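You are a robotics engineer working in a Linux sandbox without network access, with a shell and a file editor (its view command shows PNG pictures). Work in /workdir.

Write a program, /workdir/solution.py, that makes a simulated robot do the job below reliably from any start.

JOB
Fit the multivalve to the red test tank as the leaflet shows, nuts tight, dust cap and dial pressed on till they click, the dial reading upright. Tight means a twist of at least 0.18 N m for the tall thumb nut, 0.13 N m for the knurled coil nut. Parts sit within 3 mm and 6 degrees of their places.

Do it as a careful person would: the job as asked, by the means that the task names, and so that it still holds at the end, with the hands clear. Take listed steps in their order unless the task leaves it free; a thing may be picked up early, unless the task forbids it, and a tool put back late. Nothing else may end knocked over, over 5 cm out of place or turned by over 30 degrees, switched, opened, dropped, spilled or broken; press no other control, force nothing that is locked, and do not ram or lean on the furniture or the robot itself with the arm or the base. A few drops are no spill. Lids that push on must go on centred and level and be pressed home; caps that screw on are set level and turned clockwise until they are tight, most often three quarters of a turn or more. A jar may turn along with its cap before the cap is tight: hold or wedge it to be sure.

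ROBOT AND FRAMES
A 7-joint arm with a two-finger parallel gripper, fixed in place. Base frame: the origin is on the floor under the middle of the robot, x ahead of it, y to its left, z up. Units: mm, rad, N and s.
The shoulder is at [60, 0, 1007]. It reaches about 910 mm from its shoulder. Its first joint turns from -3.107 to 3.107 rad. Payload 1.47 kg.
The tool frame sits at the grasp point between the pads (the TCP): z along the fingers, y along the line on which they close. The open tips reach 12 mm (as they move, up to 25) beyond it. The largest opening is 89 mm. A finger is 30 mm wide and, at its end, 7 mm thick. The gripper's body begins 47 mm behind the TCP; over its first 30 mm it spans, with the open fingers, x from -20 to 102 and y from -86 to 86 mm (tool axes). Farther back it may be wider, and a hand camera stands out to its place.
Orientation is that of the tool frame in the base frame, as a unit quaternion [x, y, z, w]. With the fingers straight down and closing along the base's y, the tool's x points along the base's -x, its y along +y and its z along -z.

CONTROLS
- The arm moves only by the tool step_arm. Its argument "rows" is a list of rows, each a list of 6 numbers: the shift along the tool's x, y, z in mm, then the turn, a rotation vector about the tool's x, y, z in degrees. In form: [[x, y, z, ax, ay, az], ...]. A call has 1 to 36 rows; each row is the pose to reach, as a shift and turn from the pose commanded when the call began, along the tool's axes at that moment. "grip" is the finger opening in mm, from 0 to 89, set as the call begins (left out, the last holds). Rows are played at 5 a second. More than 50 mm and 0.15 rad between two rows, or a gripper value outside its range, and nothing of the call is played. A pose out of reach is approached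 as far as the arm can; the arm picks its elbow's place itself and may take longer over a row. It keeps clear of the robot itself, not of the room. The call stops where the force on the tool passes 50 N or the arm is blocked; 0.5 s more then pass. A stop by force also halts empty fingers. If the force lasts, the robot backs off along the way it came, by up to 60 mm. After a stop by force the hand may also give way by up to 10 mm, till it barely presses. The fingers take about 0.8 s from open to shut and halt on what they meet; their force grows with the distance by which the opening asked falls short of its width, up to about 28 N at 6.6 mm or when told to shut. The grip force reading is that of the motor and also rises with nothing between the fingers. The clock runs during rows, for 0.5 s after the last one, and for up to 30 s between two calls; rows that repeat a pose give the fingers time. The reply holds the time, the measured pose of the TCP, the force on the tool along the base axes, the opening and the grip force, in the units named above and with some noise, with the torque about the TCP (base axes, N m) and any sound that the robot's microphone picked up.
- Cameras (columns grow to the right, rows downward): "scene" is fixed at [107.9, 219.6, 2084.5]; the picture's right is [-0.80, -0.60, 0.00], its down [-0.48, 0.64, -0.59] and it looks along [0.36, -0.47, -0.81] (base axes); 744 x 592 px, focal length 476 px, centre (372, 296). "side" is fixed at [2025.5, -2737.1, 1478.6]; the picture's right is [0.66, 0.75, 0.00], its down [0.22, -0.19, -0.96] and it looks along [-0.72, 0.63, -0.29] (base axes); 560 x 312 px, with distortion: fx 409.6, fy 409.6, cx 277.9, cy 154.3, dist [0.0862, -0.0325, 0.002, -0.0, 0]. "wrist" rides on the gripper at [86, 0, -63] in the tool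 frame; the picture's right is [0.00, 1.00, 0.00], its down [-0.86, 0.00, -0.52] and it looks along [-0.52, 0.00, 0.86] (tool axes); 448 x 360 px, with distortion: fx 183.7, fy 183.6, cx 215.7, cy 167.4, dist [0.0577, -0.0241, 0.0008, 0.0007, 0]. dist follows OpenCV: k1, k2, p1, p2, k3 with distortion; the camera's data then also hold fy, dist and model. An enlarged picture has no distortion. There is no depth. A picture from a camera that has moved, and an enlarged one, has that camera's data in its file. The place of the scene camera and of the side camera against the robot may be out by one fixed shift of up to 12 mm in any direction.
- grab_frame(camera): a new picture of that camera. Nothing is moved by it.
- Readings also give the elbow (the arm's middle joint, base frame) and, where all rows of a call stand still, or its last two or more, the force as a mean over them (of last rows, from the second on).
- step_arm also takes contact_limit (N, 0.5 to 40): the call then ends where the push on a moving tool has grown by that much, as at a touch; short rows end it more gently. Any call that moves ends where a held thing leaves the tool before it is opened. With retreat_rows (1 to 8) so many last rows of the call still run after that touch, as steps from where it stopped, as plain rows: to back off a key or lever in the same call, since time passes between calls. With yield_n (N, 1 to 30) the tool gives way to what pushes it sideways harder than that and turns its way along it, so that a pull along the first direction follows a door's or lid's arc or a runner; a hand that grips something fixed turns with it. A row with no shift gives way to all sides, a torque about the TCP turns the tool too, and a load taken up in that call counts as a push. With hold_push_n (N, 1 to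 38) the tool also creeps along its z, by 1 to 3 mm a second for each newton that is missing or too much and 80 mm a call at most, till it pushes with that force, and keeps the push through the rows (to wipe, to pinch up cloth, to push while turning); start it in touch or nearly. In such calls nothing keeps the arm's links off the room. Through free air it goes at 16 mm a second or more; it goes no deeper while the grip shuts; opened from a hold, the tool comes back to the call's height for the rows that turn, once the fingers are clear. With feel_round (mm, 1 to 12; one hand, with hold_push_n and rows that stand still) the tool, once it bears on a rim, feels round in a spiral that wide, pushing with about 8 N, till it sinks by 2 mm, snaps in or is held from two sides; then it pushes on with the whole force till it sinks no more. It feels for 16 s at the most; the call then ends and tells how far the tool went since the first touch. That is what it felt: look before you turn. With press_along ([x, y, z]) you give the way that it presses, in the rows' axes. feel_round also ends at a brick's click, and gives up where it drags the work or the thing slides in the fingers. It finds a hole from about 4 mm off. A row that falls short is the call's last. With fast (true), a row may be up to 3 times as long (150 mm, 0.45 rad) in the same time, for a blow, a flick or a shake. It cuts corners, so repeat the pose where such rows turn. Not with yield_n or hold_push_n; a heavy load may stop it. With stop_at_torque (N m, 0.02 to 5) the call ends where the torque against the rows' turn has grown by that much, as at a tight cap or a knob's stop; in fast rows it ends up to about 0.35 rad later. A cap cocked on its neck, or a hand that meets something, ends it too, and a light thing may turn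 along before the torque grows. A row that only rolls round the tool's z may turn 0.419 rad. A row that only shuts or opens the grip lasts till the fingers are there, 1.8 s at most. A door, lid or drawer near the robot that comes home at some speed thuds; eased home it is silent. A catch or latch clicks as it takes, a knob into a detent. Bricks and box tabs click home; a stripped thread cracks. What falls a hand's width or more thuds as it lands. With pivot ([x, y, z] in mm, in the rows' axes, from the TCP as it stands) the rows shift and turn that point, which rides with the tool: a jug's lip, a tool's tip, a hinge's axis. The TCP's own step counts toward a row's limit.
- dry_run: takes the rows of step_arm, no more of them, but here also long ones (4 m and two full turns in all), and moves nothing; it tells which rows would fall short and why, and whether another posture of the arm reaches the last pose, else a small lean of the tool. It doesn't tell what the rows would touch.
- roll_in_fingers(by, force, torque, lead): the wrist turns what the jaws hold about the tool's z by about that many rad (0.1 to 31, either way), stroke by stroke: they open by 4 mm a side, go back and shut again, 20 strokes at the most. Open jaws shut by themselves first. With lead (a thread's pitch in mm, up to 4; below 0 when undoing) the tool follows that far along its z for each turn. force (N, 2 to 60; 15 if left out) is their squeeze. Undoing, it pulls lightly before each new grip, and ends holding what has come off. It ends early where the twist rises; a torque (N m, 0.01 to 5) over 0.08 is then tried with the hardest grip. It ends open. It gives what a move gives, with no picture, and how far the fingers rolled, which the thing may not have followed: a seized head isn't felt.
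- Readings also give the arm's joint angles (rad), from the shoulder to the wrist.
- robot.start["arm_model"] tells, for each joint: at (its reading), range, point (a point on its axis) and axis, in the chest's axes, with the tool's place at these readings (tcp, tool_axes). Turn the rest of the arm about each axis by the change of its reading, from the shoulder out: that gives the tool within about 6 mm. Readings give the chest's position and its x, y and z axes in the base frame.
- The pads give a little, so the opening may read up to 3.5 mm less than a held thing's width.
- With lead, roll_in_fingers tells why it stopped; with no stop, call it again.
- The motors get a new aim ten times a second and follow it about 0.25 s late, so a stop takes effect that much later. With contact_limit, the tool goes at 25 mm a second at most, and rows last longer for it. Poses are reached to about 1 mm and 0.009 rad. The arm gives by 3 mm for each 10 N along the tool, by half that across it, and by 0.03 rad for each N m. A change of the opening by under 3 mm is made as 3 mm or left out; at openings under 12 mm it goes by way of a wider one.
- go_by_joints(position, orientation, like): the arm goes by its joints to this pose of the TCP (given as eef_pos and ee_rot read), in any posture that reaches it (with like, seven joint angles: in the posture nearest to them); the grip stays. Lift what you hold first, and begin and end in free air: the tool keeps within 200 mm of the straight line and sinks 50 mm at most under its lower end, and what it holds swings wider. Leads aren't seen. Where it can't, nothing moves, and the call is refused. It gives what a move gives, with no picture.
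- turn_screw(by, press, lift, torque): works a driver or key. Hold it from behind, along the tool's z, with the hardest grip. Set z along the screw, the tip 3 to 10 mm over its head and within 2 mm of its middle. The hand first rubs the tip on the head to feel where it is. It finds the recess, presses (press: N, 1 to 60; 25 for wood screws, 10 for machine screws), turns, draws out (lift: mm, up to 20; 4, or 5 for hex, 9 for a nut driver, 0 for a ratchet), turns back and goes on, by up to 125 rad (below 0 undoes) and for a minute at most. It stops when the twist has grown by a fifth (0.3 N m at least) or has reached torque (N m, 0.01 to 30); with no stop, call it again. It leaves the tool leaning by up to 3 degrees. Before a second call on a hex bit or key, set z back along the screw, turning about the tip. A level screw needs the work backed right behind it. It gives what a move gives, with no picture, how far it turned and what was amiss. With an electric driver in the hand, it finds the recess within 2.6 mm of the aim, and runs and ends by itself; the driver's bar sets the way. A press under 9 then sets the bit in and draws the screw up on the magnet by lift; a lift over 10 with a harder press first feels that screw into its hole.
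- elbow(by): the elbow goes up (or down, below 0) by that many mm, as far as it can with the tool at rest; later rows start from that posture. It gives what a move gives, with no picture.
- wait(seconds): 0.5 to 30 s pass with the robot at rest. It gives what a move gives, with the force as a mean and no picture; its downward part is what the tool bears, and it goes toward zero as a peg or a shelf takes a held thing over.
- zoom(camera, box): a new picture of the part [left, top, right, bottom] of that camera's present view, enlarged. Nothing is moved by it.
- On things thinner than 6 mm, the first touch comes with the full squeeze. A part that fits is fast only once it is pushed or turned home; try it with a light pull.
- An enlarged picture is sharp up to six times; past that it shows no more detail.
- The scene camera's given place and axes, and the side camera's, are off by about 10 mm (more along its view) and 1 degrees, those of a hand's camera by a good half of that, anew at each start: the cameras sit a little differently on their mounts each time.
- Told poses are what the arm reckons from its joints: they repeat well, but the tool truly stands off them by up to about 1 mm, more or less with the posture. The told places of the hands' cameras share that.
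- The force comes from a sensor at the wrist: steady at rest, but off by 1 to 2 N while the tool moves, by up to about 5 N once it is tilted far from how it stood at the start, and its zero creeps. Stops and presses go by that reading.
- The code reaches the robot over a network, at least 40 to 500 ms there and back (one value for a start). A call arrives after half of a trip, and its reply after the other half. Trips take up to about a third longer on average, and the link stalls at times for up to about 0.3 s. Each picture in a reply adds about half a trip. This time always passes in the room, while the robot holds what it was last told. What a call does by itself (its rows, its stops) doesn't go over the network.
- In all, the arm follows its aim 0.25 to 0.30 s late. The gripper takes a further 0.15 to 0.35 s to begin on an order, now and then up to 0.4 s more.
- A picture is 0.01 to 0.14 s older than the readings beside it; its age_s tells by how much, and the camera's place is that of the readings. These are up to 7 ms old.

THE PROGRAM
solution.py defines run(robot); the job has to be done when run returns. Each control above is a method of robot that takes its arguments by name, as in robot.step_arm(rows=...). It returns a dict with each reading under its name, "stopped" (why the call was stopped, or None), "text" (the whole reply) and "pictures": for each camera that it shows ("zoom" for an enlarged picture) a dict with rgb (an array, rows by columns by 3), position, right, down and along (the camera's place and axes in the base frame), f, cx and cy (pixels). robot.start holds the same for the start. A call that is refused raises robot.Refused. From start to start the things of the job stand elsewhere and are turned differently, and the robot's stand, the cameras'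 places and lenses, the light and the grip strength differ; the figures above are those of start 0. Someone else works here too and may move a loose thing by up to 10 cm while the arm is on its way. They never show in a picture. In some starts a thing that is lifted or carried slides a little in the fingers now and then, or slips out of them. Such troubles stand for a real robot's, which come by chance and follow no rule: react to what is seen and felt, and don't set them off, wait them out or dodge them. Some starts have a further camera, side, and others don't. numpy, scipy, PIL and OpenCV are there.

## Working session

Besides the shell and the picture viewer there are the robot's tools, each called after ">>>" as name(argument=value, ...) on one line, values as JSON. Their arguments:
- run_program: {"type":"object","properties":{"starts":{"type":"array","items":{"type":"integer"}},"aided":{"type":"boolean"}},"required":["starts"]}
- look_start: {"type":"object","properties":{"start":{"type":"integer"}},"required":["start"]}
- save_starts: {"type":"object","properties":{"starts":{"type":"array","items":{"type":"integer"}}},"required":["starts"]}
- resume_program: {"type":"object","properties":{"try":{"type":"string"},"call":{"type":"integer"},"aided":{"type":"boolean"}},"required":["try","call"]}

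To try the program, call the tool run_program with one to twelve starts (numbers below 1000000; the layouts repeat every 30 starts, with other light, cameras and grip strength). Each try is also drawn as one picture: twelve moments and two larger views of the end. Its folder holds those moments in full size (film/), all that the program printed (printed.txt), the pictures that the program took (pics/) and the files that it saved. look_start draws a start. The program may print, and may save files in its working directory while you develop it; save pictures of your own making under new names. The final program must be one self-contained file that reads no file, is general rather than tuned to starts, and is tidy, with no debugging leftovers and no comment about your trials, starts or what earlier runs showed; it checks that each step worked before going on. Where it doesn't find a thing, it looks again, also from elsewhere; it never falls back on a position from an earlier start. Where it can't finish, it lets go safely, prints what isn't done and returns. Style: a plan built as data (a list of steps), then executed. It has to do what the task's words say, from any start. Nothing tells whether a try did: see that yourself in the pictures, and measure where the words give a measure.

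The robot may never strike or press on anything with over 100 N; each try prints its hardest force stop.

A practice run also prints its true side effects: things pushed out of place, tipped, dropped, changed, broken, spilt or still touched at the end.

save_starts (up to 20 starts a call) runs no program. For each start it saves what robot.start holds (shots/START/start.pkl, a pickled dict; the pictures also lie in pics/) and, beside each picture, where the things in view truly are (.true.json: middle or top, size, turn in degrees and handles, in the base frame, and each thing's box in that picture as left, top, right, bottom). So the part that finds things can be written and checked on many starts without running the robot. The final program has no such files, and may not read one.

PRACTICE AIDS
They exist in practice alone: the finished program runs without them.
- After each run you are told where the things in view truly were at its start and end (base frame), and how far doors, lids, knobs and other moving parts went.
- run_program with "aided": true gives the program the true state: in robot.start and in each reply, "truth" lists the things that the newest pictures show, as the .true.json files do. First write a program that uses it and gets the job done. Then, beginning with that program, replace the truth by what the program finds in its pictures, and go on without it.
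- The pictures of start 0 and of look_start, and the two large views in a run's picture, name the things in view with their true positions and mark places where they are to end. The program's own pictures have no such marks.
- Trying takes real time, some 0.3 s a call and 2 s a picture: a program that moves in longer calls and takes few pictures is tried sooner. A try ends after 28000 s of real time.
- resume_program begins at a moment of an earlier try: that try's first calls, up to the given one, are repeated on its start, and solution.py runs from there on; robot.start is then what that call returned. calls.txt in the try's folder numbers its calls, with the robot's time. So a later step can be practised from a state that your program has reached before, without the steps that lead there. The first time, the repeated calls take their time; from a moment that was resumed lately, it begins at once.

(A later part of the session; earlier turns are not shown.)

View /workdir/runs/001_start0/pics/001_zoom.png

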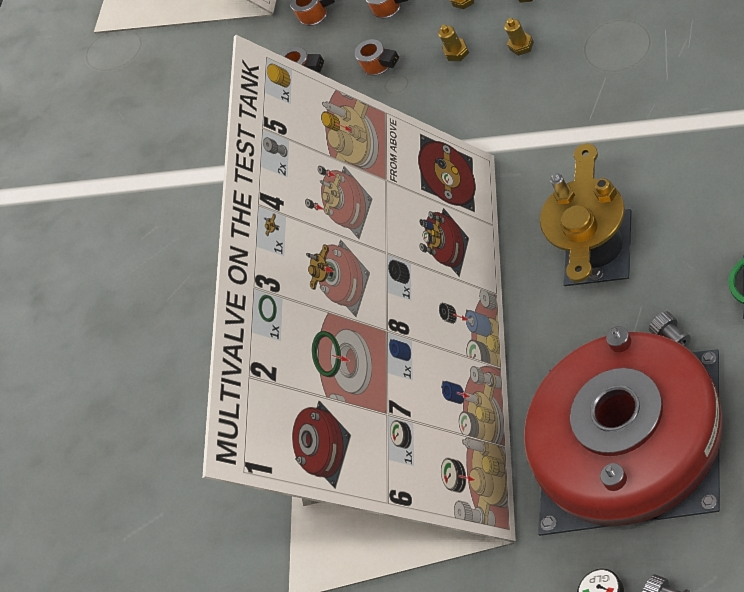

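View /workdir/runs/001_start0/pics/004_zoom.png

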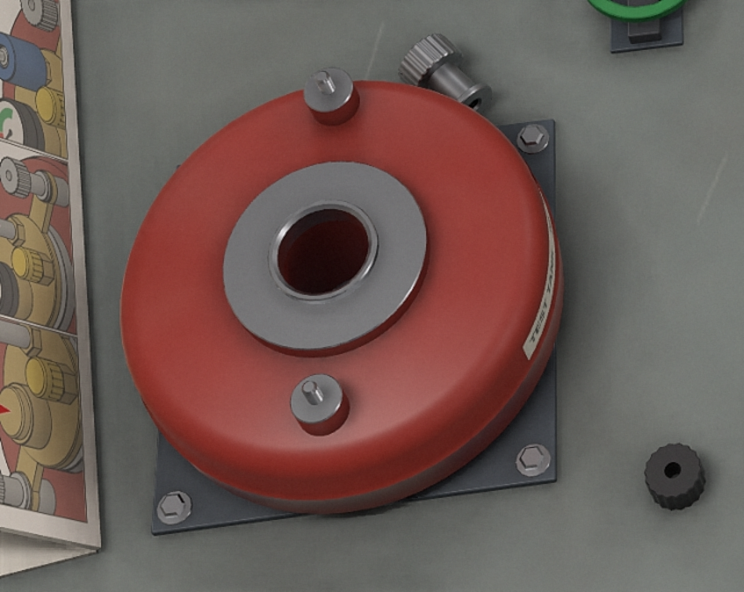

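View /workdir/runs/001_start0/pics/005_zoom.png

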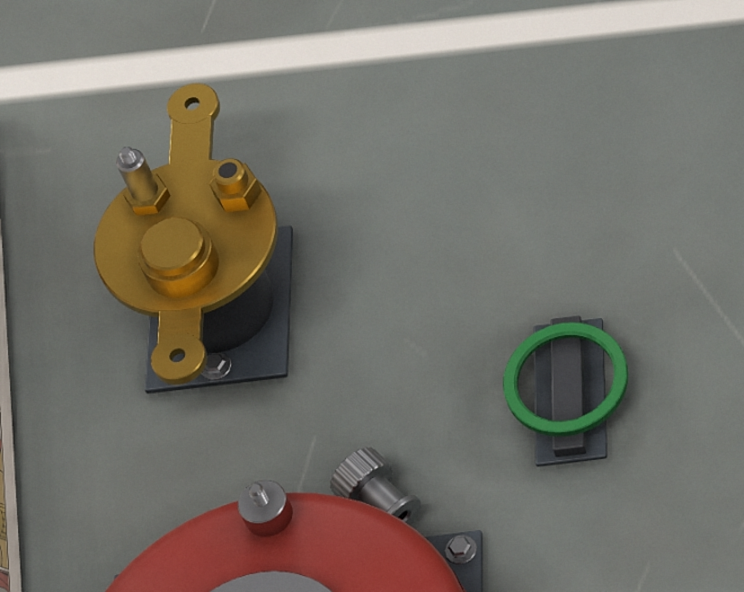

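View /workdir/runs/001_start0/pics/006_zoom.png

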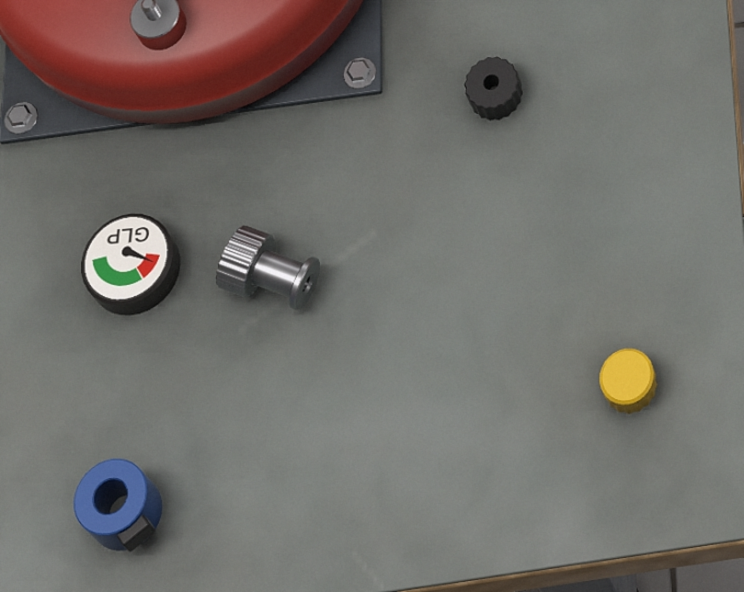

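```bash
cd /workdir; python3 - <<'EOF'
import json,pickle,numpy as np
from PIL import Image
ims=[]
for i in range(20):
    s=pickle.load(open(f'shots/{i}/start.pkl','rb'))
    t=json.load(open(f'shots/{i}/pics/000_scene.true.json'))['things']
    print(i, s['eef_pos'], s['ee_rot'], s['chest position'], list(s['pictures']), s['pictures']['scene']['position'], s['pictures']['scene']['rgb'].shape, s['pictures']['scene']['f'], s['pictures']['wrist']['rgb'].shape, s['pictures']['wrist']['f'])
    for o in t: print('    ',o['name'],o['centre'],o['size'],o['yaw'],o['tilt'],o['foot_top_z'])
    ims.append(Image.fromarray(s['pictures']['scene']['rgb']))
for k in range(0,20,6):
    W=Image.new('RGB',(744*3,592*2))
    for j,im in enumerate(ims[k:k+6]): W.paste(im.resize((744,592)),((j%3)*744,(j//3)*592))
    W.save(f'pics/m{k}.png')
EOF
```

```text
0 [445.8, -100.9, 1111.9] [-0.001, 1.0, -0.001, 0.002] [-0.0, 0.2, 1007.1] ['scene', 'wrist', 'side'] [ 107.9  219.6 2084.5] (592, 744, 3) 475.5 (360, 448, 3) 183.7
     seal ring [746.0, -152.0, 753.0] [56.0, 56.0, 5.0] -45.0 0 [751.0, 756.0]
     multivalve [908.0, -88.0, 799.0] [155.0, 80.0, 102.0] -45.0 0 [748.0, 850.0]
     valve coil [575.0, 217.0, 754.0] [28.0, 32.0, 27.0] 79.0 0 [740.0, 767.0]
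     tall thumb nut [773.0, -60.0, 753.0] [26.0, 26.0, 35.0] 175.0 90 [740.0, 766.0]
     tall thumb nut [595.0, 118.0, 753.0] [26.0, 26.0, 35.0] -162.0 90 [740.0, 766.0]
     dust cap [450.0, 61.0, 748.0] [22.0, 22.0, 16.0] -84.0 0 [740.0, 756.0]
     level dial [644.0, 150.0, 748.0] [37.0, 37.0, 16.0] 41.0 0 [740.0, 756.0]
     knurled coil nut [576.0, 6.0, 747.0] [23.0, 23.0, 15.0] -159.0 0 [740.0, 755.0]
1 [354.8, 141.5, 1072.9] [-0.001, 1.0, 0.0, 0.001] [0.1, 0.1, 1007.1] ['scene', 'wrist', 'side'] [ 1276.2 -2443.1  1934.7] (592, 744, 3) 641.7 (360, 448, 3) 183.7
     seal ring [677.0, -79.0, 753.0] [56.0, 56.0, 5.0] -36.0 0 [751.0, 756.0]
     multivalve [837.0, -17.0, 799.0] [155.0, 80.0, 102.0] -45.0 0 [748.0, 850.0]
     valve coil [570.0, 202.0, 754.0] [28.0, 32.0, 27.0] -118.0 0 [740.0, 767.0]
     tall thumb nut [603.0, 264.0, 753.0] [26.0, 26.0, 35.0] -180.0 90 [740.0, 766.0]
     tall thumb nut [571.0, -66.0, 753.0] [26.0, 26.0, 35.0] 98.0 90 [740.0, 766.0]
     dust cap [785.0, -73.0, 748.0] [22.0, 22.0, 16.0] 60.0 0 [740.0, 756.0]
     level dial [513.0, 48.0, 748.0] [37.0, 37.0, 16.0] 108.0 0 [740.0, 756.0]
     knurled coil nut [760.0, -173.0, 747.0] [23.0, 23.0, 15.0] 81.0 0 [740.0, 755.0]
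2 [413.5, 59.1, 1027.3] [0.0, 1.0, 0.0, 0.0] [0.1, 0.1, 1007.1] ['scene', 'wrist', 'side'] [-276.5  312.  1986.7] (592, 744, 3) 813.3 (360, 448, 3) 183.7
     seal ring [537.0, 475.0, 753.0] [56.0, 56.0, 5.0] -2.0 0 [751.0, 756.0]
     multivalve [604.0, 630.0, 799.0] [155.0, 80.0, 102.0] 0.0 0 [748.0, 850.0]
     valve coil [258.0, 538.0, 754.0] [28.0, 32.0, 27.0] -51.0 0 [740.0, 767.0]
     tall thumb nut [331.0, 698.0, 753.0] [26.0, 26.0, 35.0] -165.0 90 [740.0, 766.0]
     tall thumb nut [392.0, 439.0, 753.0] [26.0, 26.0, 35.0] -111.0 90 [740.0, 766.0]
     dust cap [183.0, 448.0, 748.0] [22.0, 22.0, 16.0] 125.0 0 [740.0, 756.0]
     level dial [452.0, 488.0, 748.0] [37.0, 37.0, 16.0] -5.0 0 [740.0, 756.0]
     knurled coil nut [491.0, 564.0, 747.0] [23.0, 23.0, 15.0] 66.0 0 [740.0, 755.0]
3 [454.7, -235.3, 1063.7] [0.0, 1.0, 0.0, 0.001] [-0.0, -0.2, 1007.1] ['scene', 'wrist', 'side'] [-265.2  -50.6 2205.9] (592, 744, 3) 813.3 (360, 448, 3) 183.7
     seal ring [675.0, -152.0, 753.0] [56.0, 56.0, 5.0] -45.0 0 [751.0, 756.0]
     multivalve [837.0, -88.0, 799.0] [155.0, 80.0, 102.0] -45.0 0 [748.0, 850.0]
     valve coil [670.0, 249.0, 754.0] [28.0, 32.0, 27.0] 45.0 0 [740.0, 767.0]
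     tall thumb nut [443.0, 142.0, 753.0] [26.0, 26.0, 35.0] 20.0 90 [740.0, 766.0]
     tall thumb nut [452.0, 53.0, 753.0] [26.0, 26.0, 35.0] -34.0 90 [740.0, 766.0]
     dust cap [605.0, 153.0, 748.0] [22.0, 22.0, 16.0] 131.0 0 [740.0, 756.0]
     level dial [779.0, -173.0, 748.0] [37.0, 37.0, 16.0] -137.0 0 [740.0, 756.0]
     knurled coil nut [516.0, 89.0, 747.0] [23.0, 23.0, 15.0] 22.0 0 [740.0, 755.0]
4 [380.4, 263.7, 1114.5] [0.0, 1.0, 0.0, 0.0] [0.0, -0.1, 1007.1] ['scene', 'wrist', 'side'] [1579.4   -3.6 2192.4] (592, 744, 3) 813.3 (360, 448, 3) 183.7
     seal ring [635.0, -46.0, 753.0] [56.0, 56.0, 5.0] -46.0 0 [751.0, 756.0]
     multivalve [802.0, 19.0, 799.0] [155.0, 80.0, 102.0] -45.0 0 [748.0, 850.0]
     valve coil [458.0, 159.0, 754.0] [28.0, 32.0, 27.0] 13.0 0 [740.0, 767.0]
     tall thumb nut [527.0, 277.0, 753.0] [26.0, 26.0, 35.0] 89.0 90 [740.0, 766.0]
     tall thumb nut [621.0, 342.0, 753.0] [26.0, 26.0, 35.0] -141.0 90 [740.0, 766.0]
     dust cap [586.0, 308.0, 748.0] [22.0, 22.0, 16.0] -178.0 0 [740.0, 756.0]
     level dial [707.0, 231.0, 748.0] [37.0, 37.0, 16.0] -45.0 0 [740.0, 756.0]
     knurled coil nut [494.0, 227.0, 747.0] [23.0, 23.0, 15.0] 142.0 0 [740.0, 755.0]
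5 [416.7, 201.2, 1038.6] [0.002, 1.0, 0.002, -0.001] [-0.1, 0.1, 1007.0] ['scene', 'wrist', 'side'] [ 2754.7 -1086.   2048.6] (592, 744, 3) 636.1 (360, 448, 3) 183.7
     seal ring [677.0, 23.0, 753.0] [56.0, 56.0, 5.0] -4.0 0 [751.0, 756.0]
     multivalve [754.0, 180.0, 799.0] [155.0, 80.0, 102.0] 0.0 0 [748.0, 850.0]
     valve coil [574.0, 287.0, 754.0] [28.0, 32.0, 27.0] -11.0 0 [740.0, 767.0]
     tall thumb nut [389.0, 243.0, 753.0] [26.0, 26.0, 35.0] -124.0 90 [740.0, 766.0]
     tall thumb nut [600.0, -27.0, 753.0] [26.0, 26.0, 35.0] -109.0 90 [740.0, 766.0]
     dust cap [764.0, -3.0, 748.0] [22.0, 22.0, 16.0] -132.0 0 [740.0, 756.0]
     level dial [462.0, 9.0, 748.0] [37.0, 37.0, 16.0] 16.0 0 [740.0, 756.0]
     knurled coil nut [410.0, 76.0, 747.0] [23.0, 23.0, 15.0] 1.0 0 [740.0, 755.0]
     multivalve leaflet [550.0, 448.0, 873.0] [420.0, 193.0, 265.0] -2.0 0 [740.0, 1005.0]
6 [440.3, -301.6, 1024.7] [-0.001, 1.0, 0.0, 0.0] [0.0, 0.1, 1007.0] ['scene', 'wrist', 'side'] [ 1274.3 -2336.6  2142.1] (592, 744, 3) 566.8 (360, 448, 3) 183.7
     seal ring [708.0, -120.0, 753.0] [56.0, 56.0, 5.0] -42.0 0 [751.0, 756.0]
     multivalve [873.0, -52.0, 799.0] [155.0, 80.0, 102.0] -45.0 0 [748.0, 850.0]
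     valve coil [442.0, 104.0, 754.0] [28.0, 32.0, 27.0] -22.0 0 [740.0, 767.0]
     tall thumb nut [619.0, 209.0, 753.0] [26.0, 26.0, 35.0] -180.0 90 [740.0, 766.0]
     tall thumb nut [529.0, 197.0, 753.0] [26.0, 26.0, 35.0] 167.0 90 [740.0, 766.0]
     dust cap [553.0, 138.0, 748.0] [22.0, 22.0, 16.0] 128.0 0 [740.0, 756.0]
     level dial [531.0, -24.0, 748.0] [37.0, 37.0, 16.0] 119.0 0 [740.0, 756.0]
7 [374.5, 114.7, 1068.7] [0.0, 1.0, 0.0, 0.0] [0.0, -0.0, 1007.0] ['scene', 'wrist', 'side'] [ -96.1 -126.1 2220.5] (592, 744, 3) 813.3 (360, 448, 3) 183.7
     seal ring [585.0, 370.0, 753.0] [56.0, 56.0, 5.0] 0.0 0 [751.0, 756.0]
     multivalve [654.0, 530.0, 799.0] [155.0, 80.0, 102.0] 0.0 0 [748.0, 850.0]
     valve coil [541.0, 538.0, 754.0] [28.0, 32.0, 27.0] -171.0 0 [740.0, 767.0]
     tall thumb nut [447.0, 591.0, 753.0] [26.0, 26.0, 35.0] -1.0 90 [740.0, 766.0]
     tall thumb nut [305.0, 419.0, 753.0] [26.0, 26.0, 35.0] -22.0 90 [740.0, 766.0]
     dust cap [243.0, 356.0, 748.0] [22.0, 22.0, 16.0] -147.0 0 [740.0, 756.0]
     level dial [300.0, 488.0, 748.0] [37.0, 37.0, 16.0] 7.0 0 [740.0, 756.0]
     knurled coil nut [252.0, 458.0, 747.0] [23.0, 23.0, 15.0] 91.0 0 [740.0, 755.0]
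8 [391.6, -9.1, 1045.6] [0.0, 1.0, 0.0, 0.0] [-0.1, -0.1, 1007.0] ['scene', 'wrist', 'side'] [-478.   738.9 1549.3] (592, 744, 3) 813.3 (360, 448, 3) 183.7
     seal ring [746.0, -152.0, 753.0] [56.0, 56.0, 5.0] -45.0 0 [751.0, 756.0]
     multivalve [908.0, -88.0, 799.0] [155.0, 80.0, 102.0] -45.0 0 [748.0, 850.0]
     valve coil [592.0, 186.0, 754.0] [28.0, 32.0, 27.0] 26.0 0 [740.0, 767.0]
     tall thumb nut [602.0, 103.0, 753.0] [26.0, 26.0, 35.0] 138.0 90 [740.0, 766.0]
     tall thumb nut [679.0, -173.0, 753.0] [26.0, 26.0, 35.0] 42.0 90 [740.0, 766.0]
     dust cap [586.0, -55.0, 748.0] [22.0, 22.0, 16.0] 163.0 0 [740.0, 756.0]
     level dial [657.0, 233.0, 748.0] [37.0, 37.0, 16.0] -78.0 0 [740.0, 756.0]
     knurled coil nut [811.0, -123.0, 747.0] [23.0, 23.0, 15.0] -10.0 0 [740.0, 755.0]
9 [198.1, 454.7, 1089.6] [-0.001, 1.0, 0.0, 0.0] [-0.0, -0.0, 1007.0] ['scene', 'wrist', 'side'] [ -398.8 -1273.8  1485.3] (592, 744, 3) 435.9 (360, 448, 3) 183.7
     seal ring [635.0, 170.0, 753.0] [56.0, 56.0, 5.0] 0.0 0 [751.0, 756.0]
     multivalve [704.0, 330.0, 799.0] [155.0, 80.0, 102.0] 0.0 0 [748.0, 850.0]
     valve coil [381.0, 166.0, 754.0] [28.0, 32.0, 27.0] -69.0 0 [740.0, 767.0]
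     tall thumb nut [273.0, 169.0, 753.0] [26.0, 26.0, 35.0] 69.0 90 [740.0, 766.0]
     tall thumb nut [496.0, 131.0, 753.0] [26.0, 26.0, 35.0] -1.0 90 [740.0, 766.0]
     dust cap [600.0, 95.0, 748.0] [22.0, 22.0, 16.0] 14.0 0 [740.0, 756.0]
     level dial [545.0, 381.0, 750.0] [37.0, 37.0, 16.0] 133.0 8 [739.0, 762.0]
     knurled coil nut [543.0, 159.0, 747.0] [23.0, 23.0, 15.0] -156.0 0 [740.0, 755.0]
10 [403.4, 350.2, 1072.9] [0.0, 1.0, 0.0, 0.0] [0.1, -0.0, 1007.0] ['scene', 'wrist', 'side'] [-1399.9   834.4  1952. ] (592, 744, 3) 677.1 (360, 448, 3) 183.7
     seal ring [425.0, 162.0, 753.0] [56.0, 56.0, 5.0] -44.0 0 [751.0, 756.0]
     multivalve [590.0, 231.0, 799.0] [155.0, 80.0, 102.0] -45.0 0 [748.0, 850.0]
     valve coil [228.0, 362.0, 754.0] [28.0, 32.0, 27.0] -168.0 0 [740.0, 767.0]
     tall thumb nut [250.0, 435.0, 753.0] [26.0, 26.0, 35.0] 175.0 90 [740.0, 766.0]
     tall thumb nut [549.0, 410.0, 753.0] [26.0, 26.0, 35.0] -56.0 90 [740.0, 766.0]
     dust cap [369.0, 213.0, 748.0] [22.0, 22.0, 16.0] -80.0 0 [740.0, 756.0]
     level dial [172.0, 420.0, 748.0] [37.0, 37.0, 16.0] 39.0 0 [740.0, 756.0]
     knurled coil nut [349.0, 481.0, 747.0] [23.0, 23.0, 15.0] 105.0 0 [740.0, 755.0]
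     multivalve leaflet [623.0, 543.0, 873.0] [420.0, 193.0, 265.0] -41.0 0 [740.0, 1005.0]
11 [2.5, 435.7, 1043.7] [0.001, 1.0, -0.001, 0.0] [-0.1, 0.1, 1007.1] ['scene', 'wrist', 'side'] [ 413.4 1046.7 2130.7] (592, 744, 3) 813.3 (360, 448, 3) 183.7
     seal ring [485.0, 420.0, 753.0] [56.0, 56.0, 5.0] 0.0 0 [751.0, 756.0]
     multivalve [554.0, 580.0, 799.0] [155.0, 80.0, 102.0] 0.0 0 [748.0, 850.0]
     valve coil [162.0, 675.0, 754.0] [28.0, 32.0, 27.0] -133.0 0 [740.0, 767.0]
     tall thumb nut [217.0, 566.0, 753.0] [26.0, 26.0, 35.0] -176.0 90 [740.0, 766.0]
     tall thumb nut [157.0, 588.0, 753.0] [26.0, 26.0, 35.0] -138.0 90 [740.0, 766.0]
     dust cap [187.0, 453.0, 748.0] [22.0, 22.0, 16.0] -35.0 0 [740.0, 756.0]
     level dial [488.0, 487.0, 748.0] [37.0, 37.0, 16.0] 9.0 0 [740.0, 756.0]
     knurled coil nut [176.0, 383.0, 747.0] [23.0, 23.0, 15.0] -118.0 0 [740.0, 755.0]
12 [533.7, 18.1, 1026.7] [0.001, 1.0, 0.0, 0.0] [0.0, -0.1, 1007.2] ['scene', 'wrist', 'side'] [-499.3  645.5 2037.8] (592, 744, 3) 813.3 (360, 448, 3) 183.7
     seal ring [605.0, -81.0, 753.0] [56.0, 56.0, 5.0] -45.0 0 [751.0, 756.0]
     multivalve [767.0, -17.0, 799.0] [155.0, 80.0, 102.0] -45.0 0 [748.0, 850.0]
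     valve coil [389.0, 86.0, 754.0] [28.0, 32.0, 27.0] -93.0 0 [740.0, 767.0]
     tall thumb nut [433.0, 37.0, 753.0] [26.0, 26.0, 35.0] 177.0 90 [740.0, 766.0]
     tall thumb nut [369.0, 247.0, 753.0] [26.0, 26.0, 35.0] -162.0 90 [740.0, 766.0]
     dust cap [512.0, 203.0, 748.0] [22.0, 22.0, 16.0] -15.0 0 [740.0, 756.0]
     level dial [391.0, 177.0, 748.0] [37.0, 37.0, 16.0] -161.0 0 [740.0, 756.0]
     knurled coil nut [479.0, 7.0, 747.0] [23.0, 23.0, 15.0] -60.0 0 [740.0, 755.0]
     multivalve leaflet [777.0, 283.0, 873.0] [420.0, 193.0, 265.0] -59.0 0 [740.0, 1005.0]
13 [410.5, -143.8, 1110.7] [0.001, 1.0, 0.001, 0.0] [-0.0, -0.1, 1007.0] ['scene', 'wrist', 'side'] [-491.6  479.1 1212.9] (592, 744, 3) 813.3 (360, 448, 3) 183.7
     seal ring [640.0, -46.0, 753.0] [56.0, 56.0, 5.0] -45.0 0 [751.0, 756.0]
     multivalve [802.0, 18.0, 799.0] [155.0, 80.0, 102.0] -45.0 0 [748.0, 850.0]
     valve coil [553.0, 218.0, 754.0] [28.0, 32.0, 27.0] 55.0 0 [740.0, 767.0]
     tall thumb nut [418.0, 196.0, 753.0] [26.0, 26.0, 35.0] 112.0 90 [740.0, 766.0]
     tall thumb nut [641.0, 278.0, 753.0] [26.0, 26.0, 35.0] -116.0 90 [740.0, 766.0]
     dust cap [526.0, 336.0, 748.0] [22.0, 22.0, 16.0] -143.0 0 [740.0, 756.0]
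     level dial [476.0, 151.0, 748.0] [37.0, 37.0, 16.0] 30.0 0 [740.0, 756.0]
     knurled coil nut [526.0, 17.0, 747.0] [23.0, 23.0, 15.0] 109.0 0 [740.0, 755.0]
14 [437.1, 259.5, 1018.4] [0.001, 1.0, 0.0, 0.0] [0.0, 0.0, 1007.0] ['scene', 'wrist', 'side'] [ -25.4 1001.4 2171.3] (592, 744, 3) 515.4 (360, 448, 3) 183.7
     seal ring [370.0, 265.0, 753.0] [56.0, 56.0, 5.0] -90.0 0 [751.0, 756.0]
     multivalve [530.0, 196.0, 799.0] [155.0, 80.0, 102.0] -90.0 0 [748.0, 850.0]
     valve coil [444.0, 546.0, 754.0] [28.0, 32.0, 27.0] -167.0 0 [740.0, 767.0]
     tall thumb nut [538.0, 549.0, 753.0] [26.0, 26.0, 35.0] 148.0 90 [740.0, 766.0]
     tall thumb nut [361.0, 404.0, 753.0] [26.0, 26.0, 35.0] -97.0 90 [740.0, 766.0]
     dust cap [541.0, 298.0, 748.0] [22.0, 22.0, 16.0] 85.0 0 [740.0, 756.0]
     level dial [632.0, 360.0, 748.0] [37.0, 37.0, 16.0] -173.0 0 [740.0, 756.0]
     knurled coil nut [402.0, 643.0, 747.0] [23.0, 23.0, 15.0] -4.0 0 [740.0, 755.0]
     multivalve leaflet [788.0, 393.0, 873.0] [420.0, 193.0, 265.0] -89.0 0 [740.0, 1005.0]
15 [415.6, -203.6, 1081.2] [-0.001, 1.0, 0.0, 0.0] [0.1, -0.0, 1006.8] ['scene', 'wrist', 'side'] [  42.1  576.2 1320. ] (592, 744, 3) 813.3 (360, 448, 3) 183.7
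     seal ring [713.0, -193.0, 753.0] [56.0, 56.0, 5.0] -48.0 0 [751.0, 756.0]
     multivalve [873.0, -123.0, 799.0] [155.0, 80.0, 102.0] -45.0 0 [748.0, 850.0]
     valve coil [611.0, 155.0, 754.0] [28.0, 32.0, 27.0] -82.0 0 [740.0, 767.0]
     tall thumb nut [468.0, -12.0, 753.0] [26.0, 26.0, 35.0] 169.0 90 [740.0, 766.0]
     tall thumb nut [542.0, -46.0, 753.0] [26.0, 26.0, 35.0] 91.0 90 [740.0, 766.0]
     dust cap [520.0, 162.0, 748.0] [22.0, 22.0, 16.0] -29.0 0 [740.0, 756.0]
     level dial [529.0, 70.0, 748.0] [37.0, 37.0, 16.0] -63.0 0 [740.0, 756.0]
     knurled coil nut [434.0, 39.0, 747.0] [23.0, 23.0, 15.0] -144.0 0 [740.0, 755.0]
16 [413.3, 293.6, 1075.6] [-0.002, 1.0, -0.002, 0.0] [-0.1, 0.3, 1006.9] ['scene', 'wrist', 'side'] [-745.5 -573.3 2188.4] (592, 744, 3) 439.7 (360, 448, 3) 183.7
     seal ring [640.0, -117.0, 753.0] [56.0, 56.0, 5.0] -45.0 0 [751.0, 756.0]
     multivalve [802.0, -52.0, 799.0] [155.0, 80.0, 102.0] -45.0 0 [748.0, 850.0]
     valve coil [548.0, -41.0, 754.0] [28.0, 32.0, 27.0] -3.0 0 [740.0, 767.0]
     tall thumb nut [569.0, 230.0, 753.0] [26.0, 26.0, 35.0] -90.0 90 [740.0, 766.0]
     tall thumb nut [482.0, 29.0, 753.0] [26.0, 26.0, 35.0] 121.0 90 [740.0, 766.0]
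     dust cap [466.0, -30.0, 748.0] [22.0, 22.0, 16.0] 23.0 0 [740.0, 756.0]
     level dial [430.0, 126.0, 748.0] [37.0, 37.0, 16.0] 36.0 0 [740.0, 756.0]
     knurled coil nut [394.0, 55.0, 747.0] [23.0, 23.0, 15.0] -137.0 0 [740.0, 755.0]
17 [452.5, -117.5, 1064.8] [0.0, 1.0, 0.0, 0.0] [0.1, -0.1, 1007.1] ['scene', 'wrist', 'side'] [ -24.8  715.  1521.8] (592, 744, 3) 788.8 (360, 448, 3) 183.7
     seal ring [674.0, -11.0, 753.0] [56.0, 56.0, 5.0] -50.0 0 [751.0, 756.0]
     multivalve [837.0, 54.0, 799.0] [155.0, 80.0, 102.0] -45.0 0 [748.0, 850.0]
     valve coil [479.0, 258.0, 754.0] [28.0, 32.0, 27.0] 155.0 0 [740.0, 767.0]
     tall thumb nut [568.0, 282.0, 753.0] [26.0, 26.0, 35.0] 170.0 90 [740.0, 766.0]
     tall thumb nut [400.0, 201.0, 753.0] [26.0, 26.0, 35.0] 20.0 90 [740.0, 766.0]
     dust cap [589.0, 51.0, 748.0] [22.0, 22.0, 16.0] -36.0 0 [740.0, 756.0]
     level dial [528.0, 74.0, 748.0] [37.0, 37.0, 16.0] 52.0 0 [740.0, 756.0]
     knurled coil nut [676.0, 329.0, 747.0] [23.0, 23.0, 15.0] 25.0 0 [740.0, 755.0]
18 [349.9, 127.4, 1046.9] [0.001, 1.0, 0.0, 0.001] [0.0, -0.2, 1006.9] ['scene', 'wrist', 'side'] [-1037.4  -911.6  1882.8] (592, 744, 3) 438.2 (360, 448, 3) 183.7
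     seal ring [712.0, -255.0, 753.0] [56.0, 56.0, 5.0] -48.0 0 [751.0, 756.0]
     multivalve [873.0, -194.0, 799.0] [155.0, 80.0, 102.0] -45.0 0 [748.0, 850.0]
     valve coil [516.0, -41.0, 754.0] [28.0, 32.0, 27.0] -120.0 0 [740.0, 767.0]
     tall thumb nut [718.0, 102.0, 753.0] [26.0, 26.0, 35.0] -50.0 90 [740.0, 766.0]
     tall thumb nut [622.0, -249.0, 753.0] [26.0, 26.0, 35.0] -161.0 90 [740.0, 766.0]
     dust cap [476.0, 27.0, 748.0] [22.0, 22.0, 16.0] 87.0 0 [740.0, 756.0]
     level dial [577.0, 91.0, 748.0] [37.0, 37.0, 16.0] 10.0 0 [740.0, 756.0]
     knurled coil nut [797.0, 27.0, 747.0] [23.0, 23.0, 15.0] 48.0 0 [740.0, 755.0]
19 [294.4, -279.1, 1071.0] [0.0, 1.0, 0.0, 0.0] [0.0, -0.1, 1006.9] ['scene', 'wrist', 'side'] [-268.1   78.3 2114. ] (592, 744, 3) 813.3 (360, 448, 3) 183.7
     seal ring [677.0, -158.0, 753.0] [56.0, 56.0, 5.0] -47.0 0 [751.0, 756.0]
     multivalve [837.0, -88.0, 799.0] [155.0, 80.0, 102.0] -45.0 0 [748.0, 850.0]
     valve coil [483.0, 2.0, 754.0] [28.0, 32.0, 27.0] 72.0 0 [740.0, 767.0]
     tall thumb nut [700.0, 212.0, 753.0] [26.0, 26.0, 35.0] 72.0 90 [740.0, 766.0]
     tall thumb nut [500.0, 113.0, 753.0] [26.0, 26.0, 35.0] -35.0 90 [740.0, 766.0]
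     dust cap [424.0, 145.0, 748.0] [22.0, 22.0, 16.0] 103.0 0 [740.0, 756.0]
     level dial [379.0, 65.0, 748.0] [37.0, 37.0, 16.0] -111.0 0 [740.0, 756.0]
     knurled coil nut [540.0, -44.0, 747.0] [23.0, 23.0, 15.0] 128.0 0 [740.0, 755.0]
```

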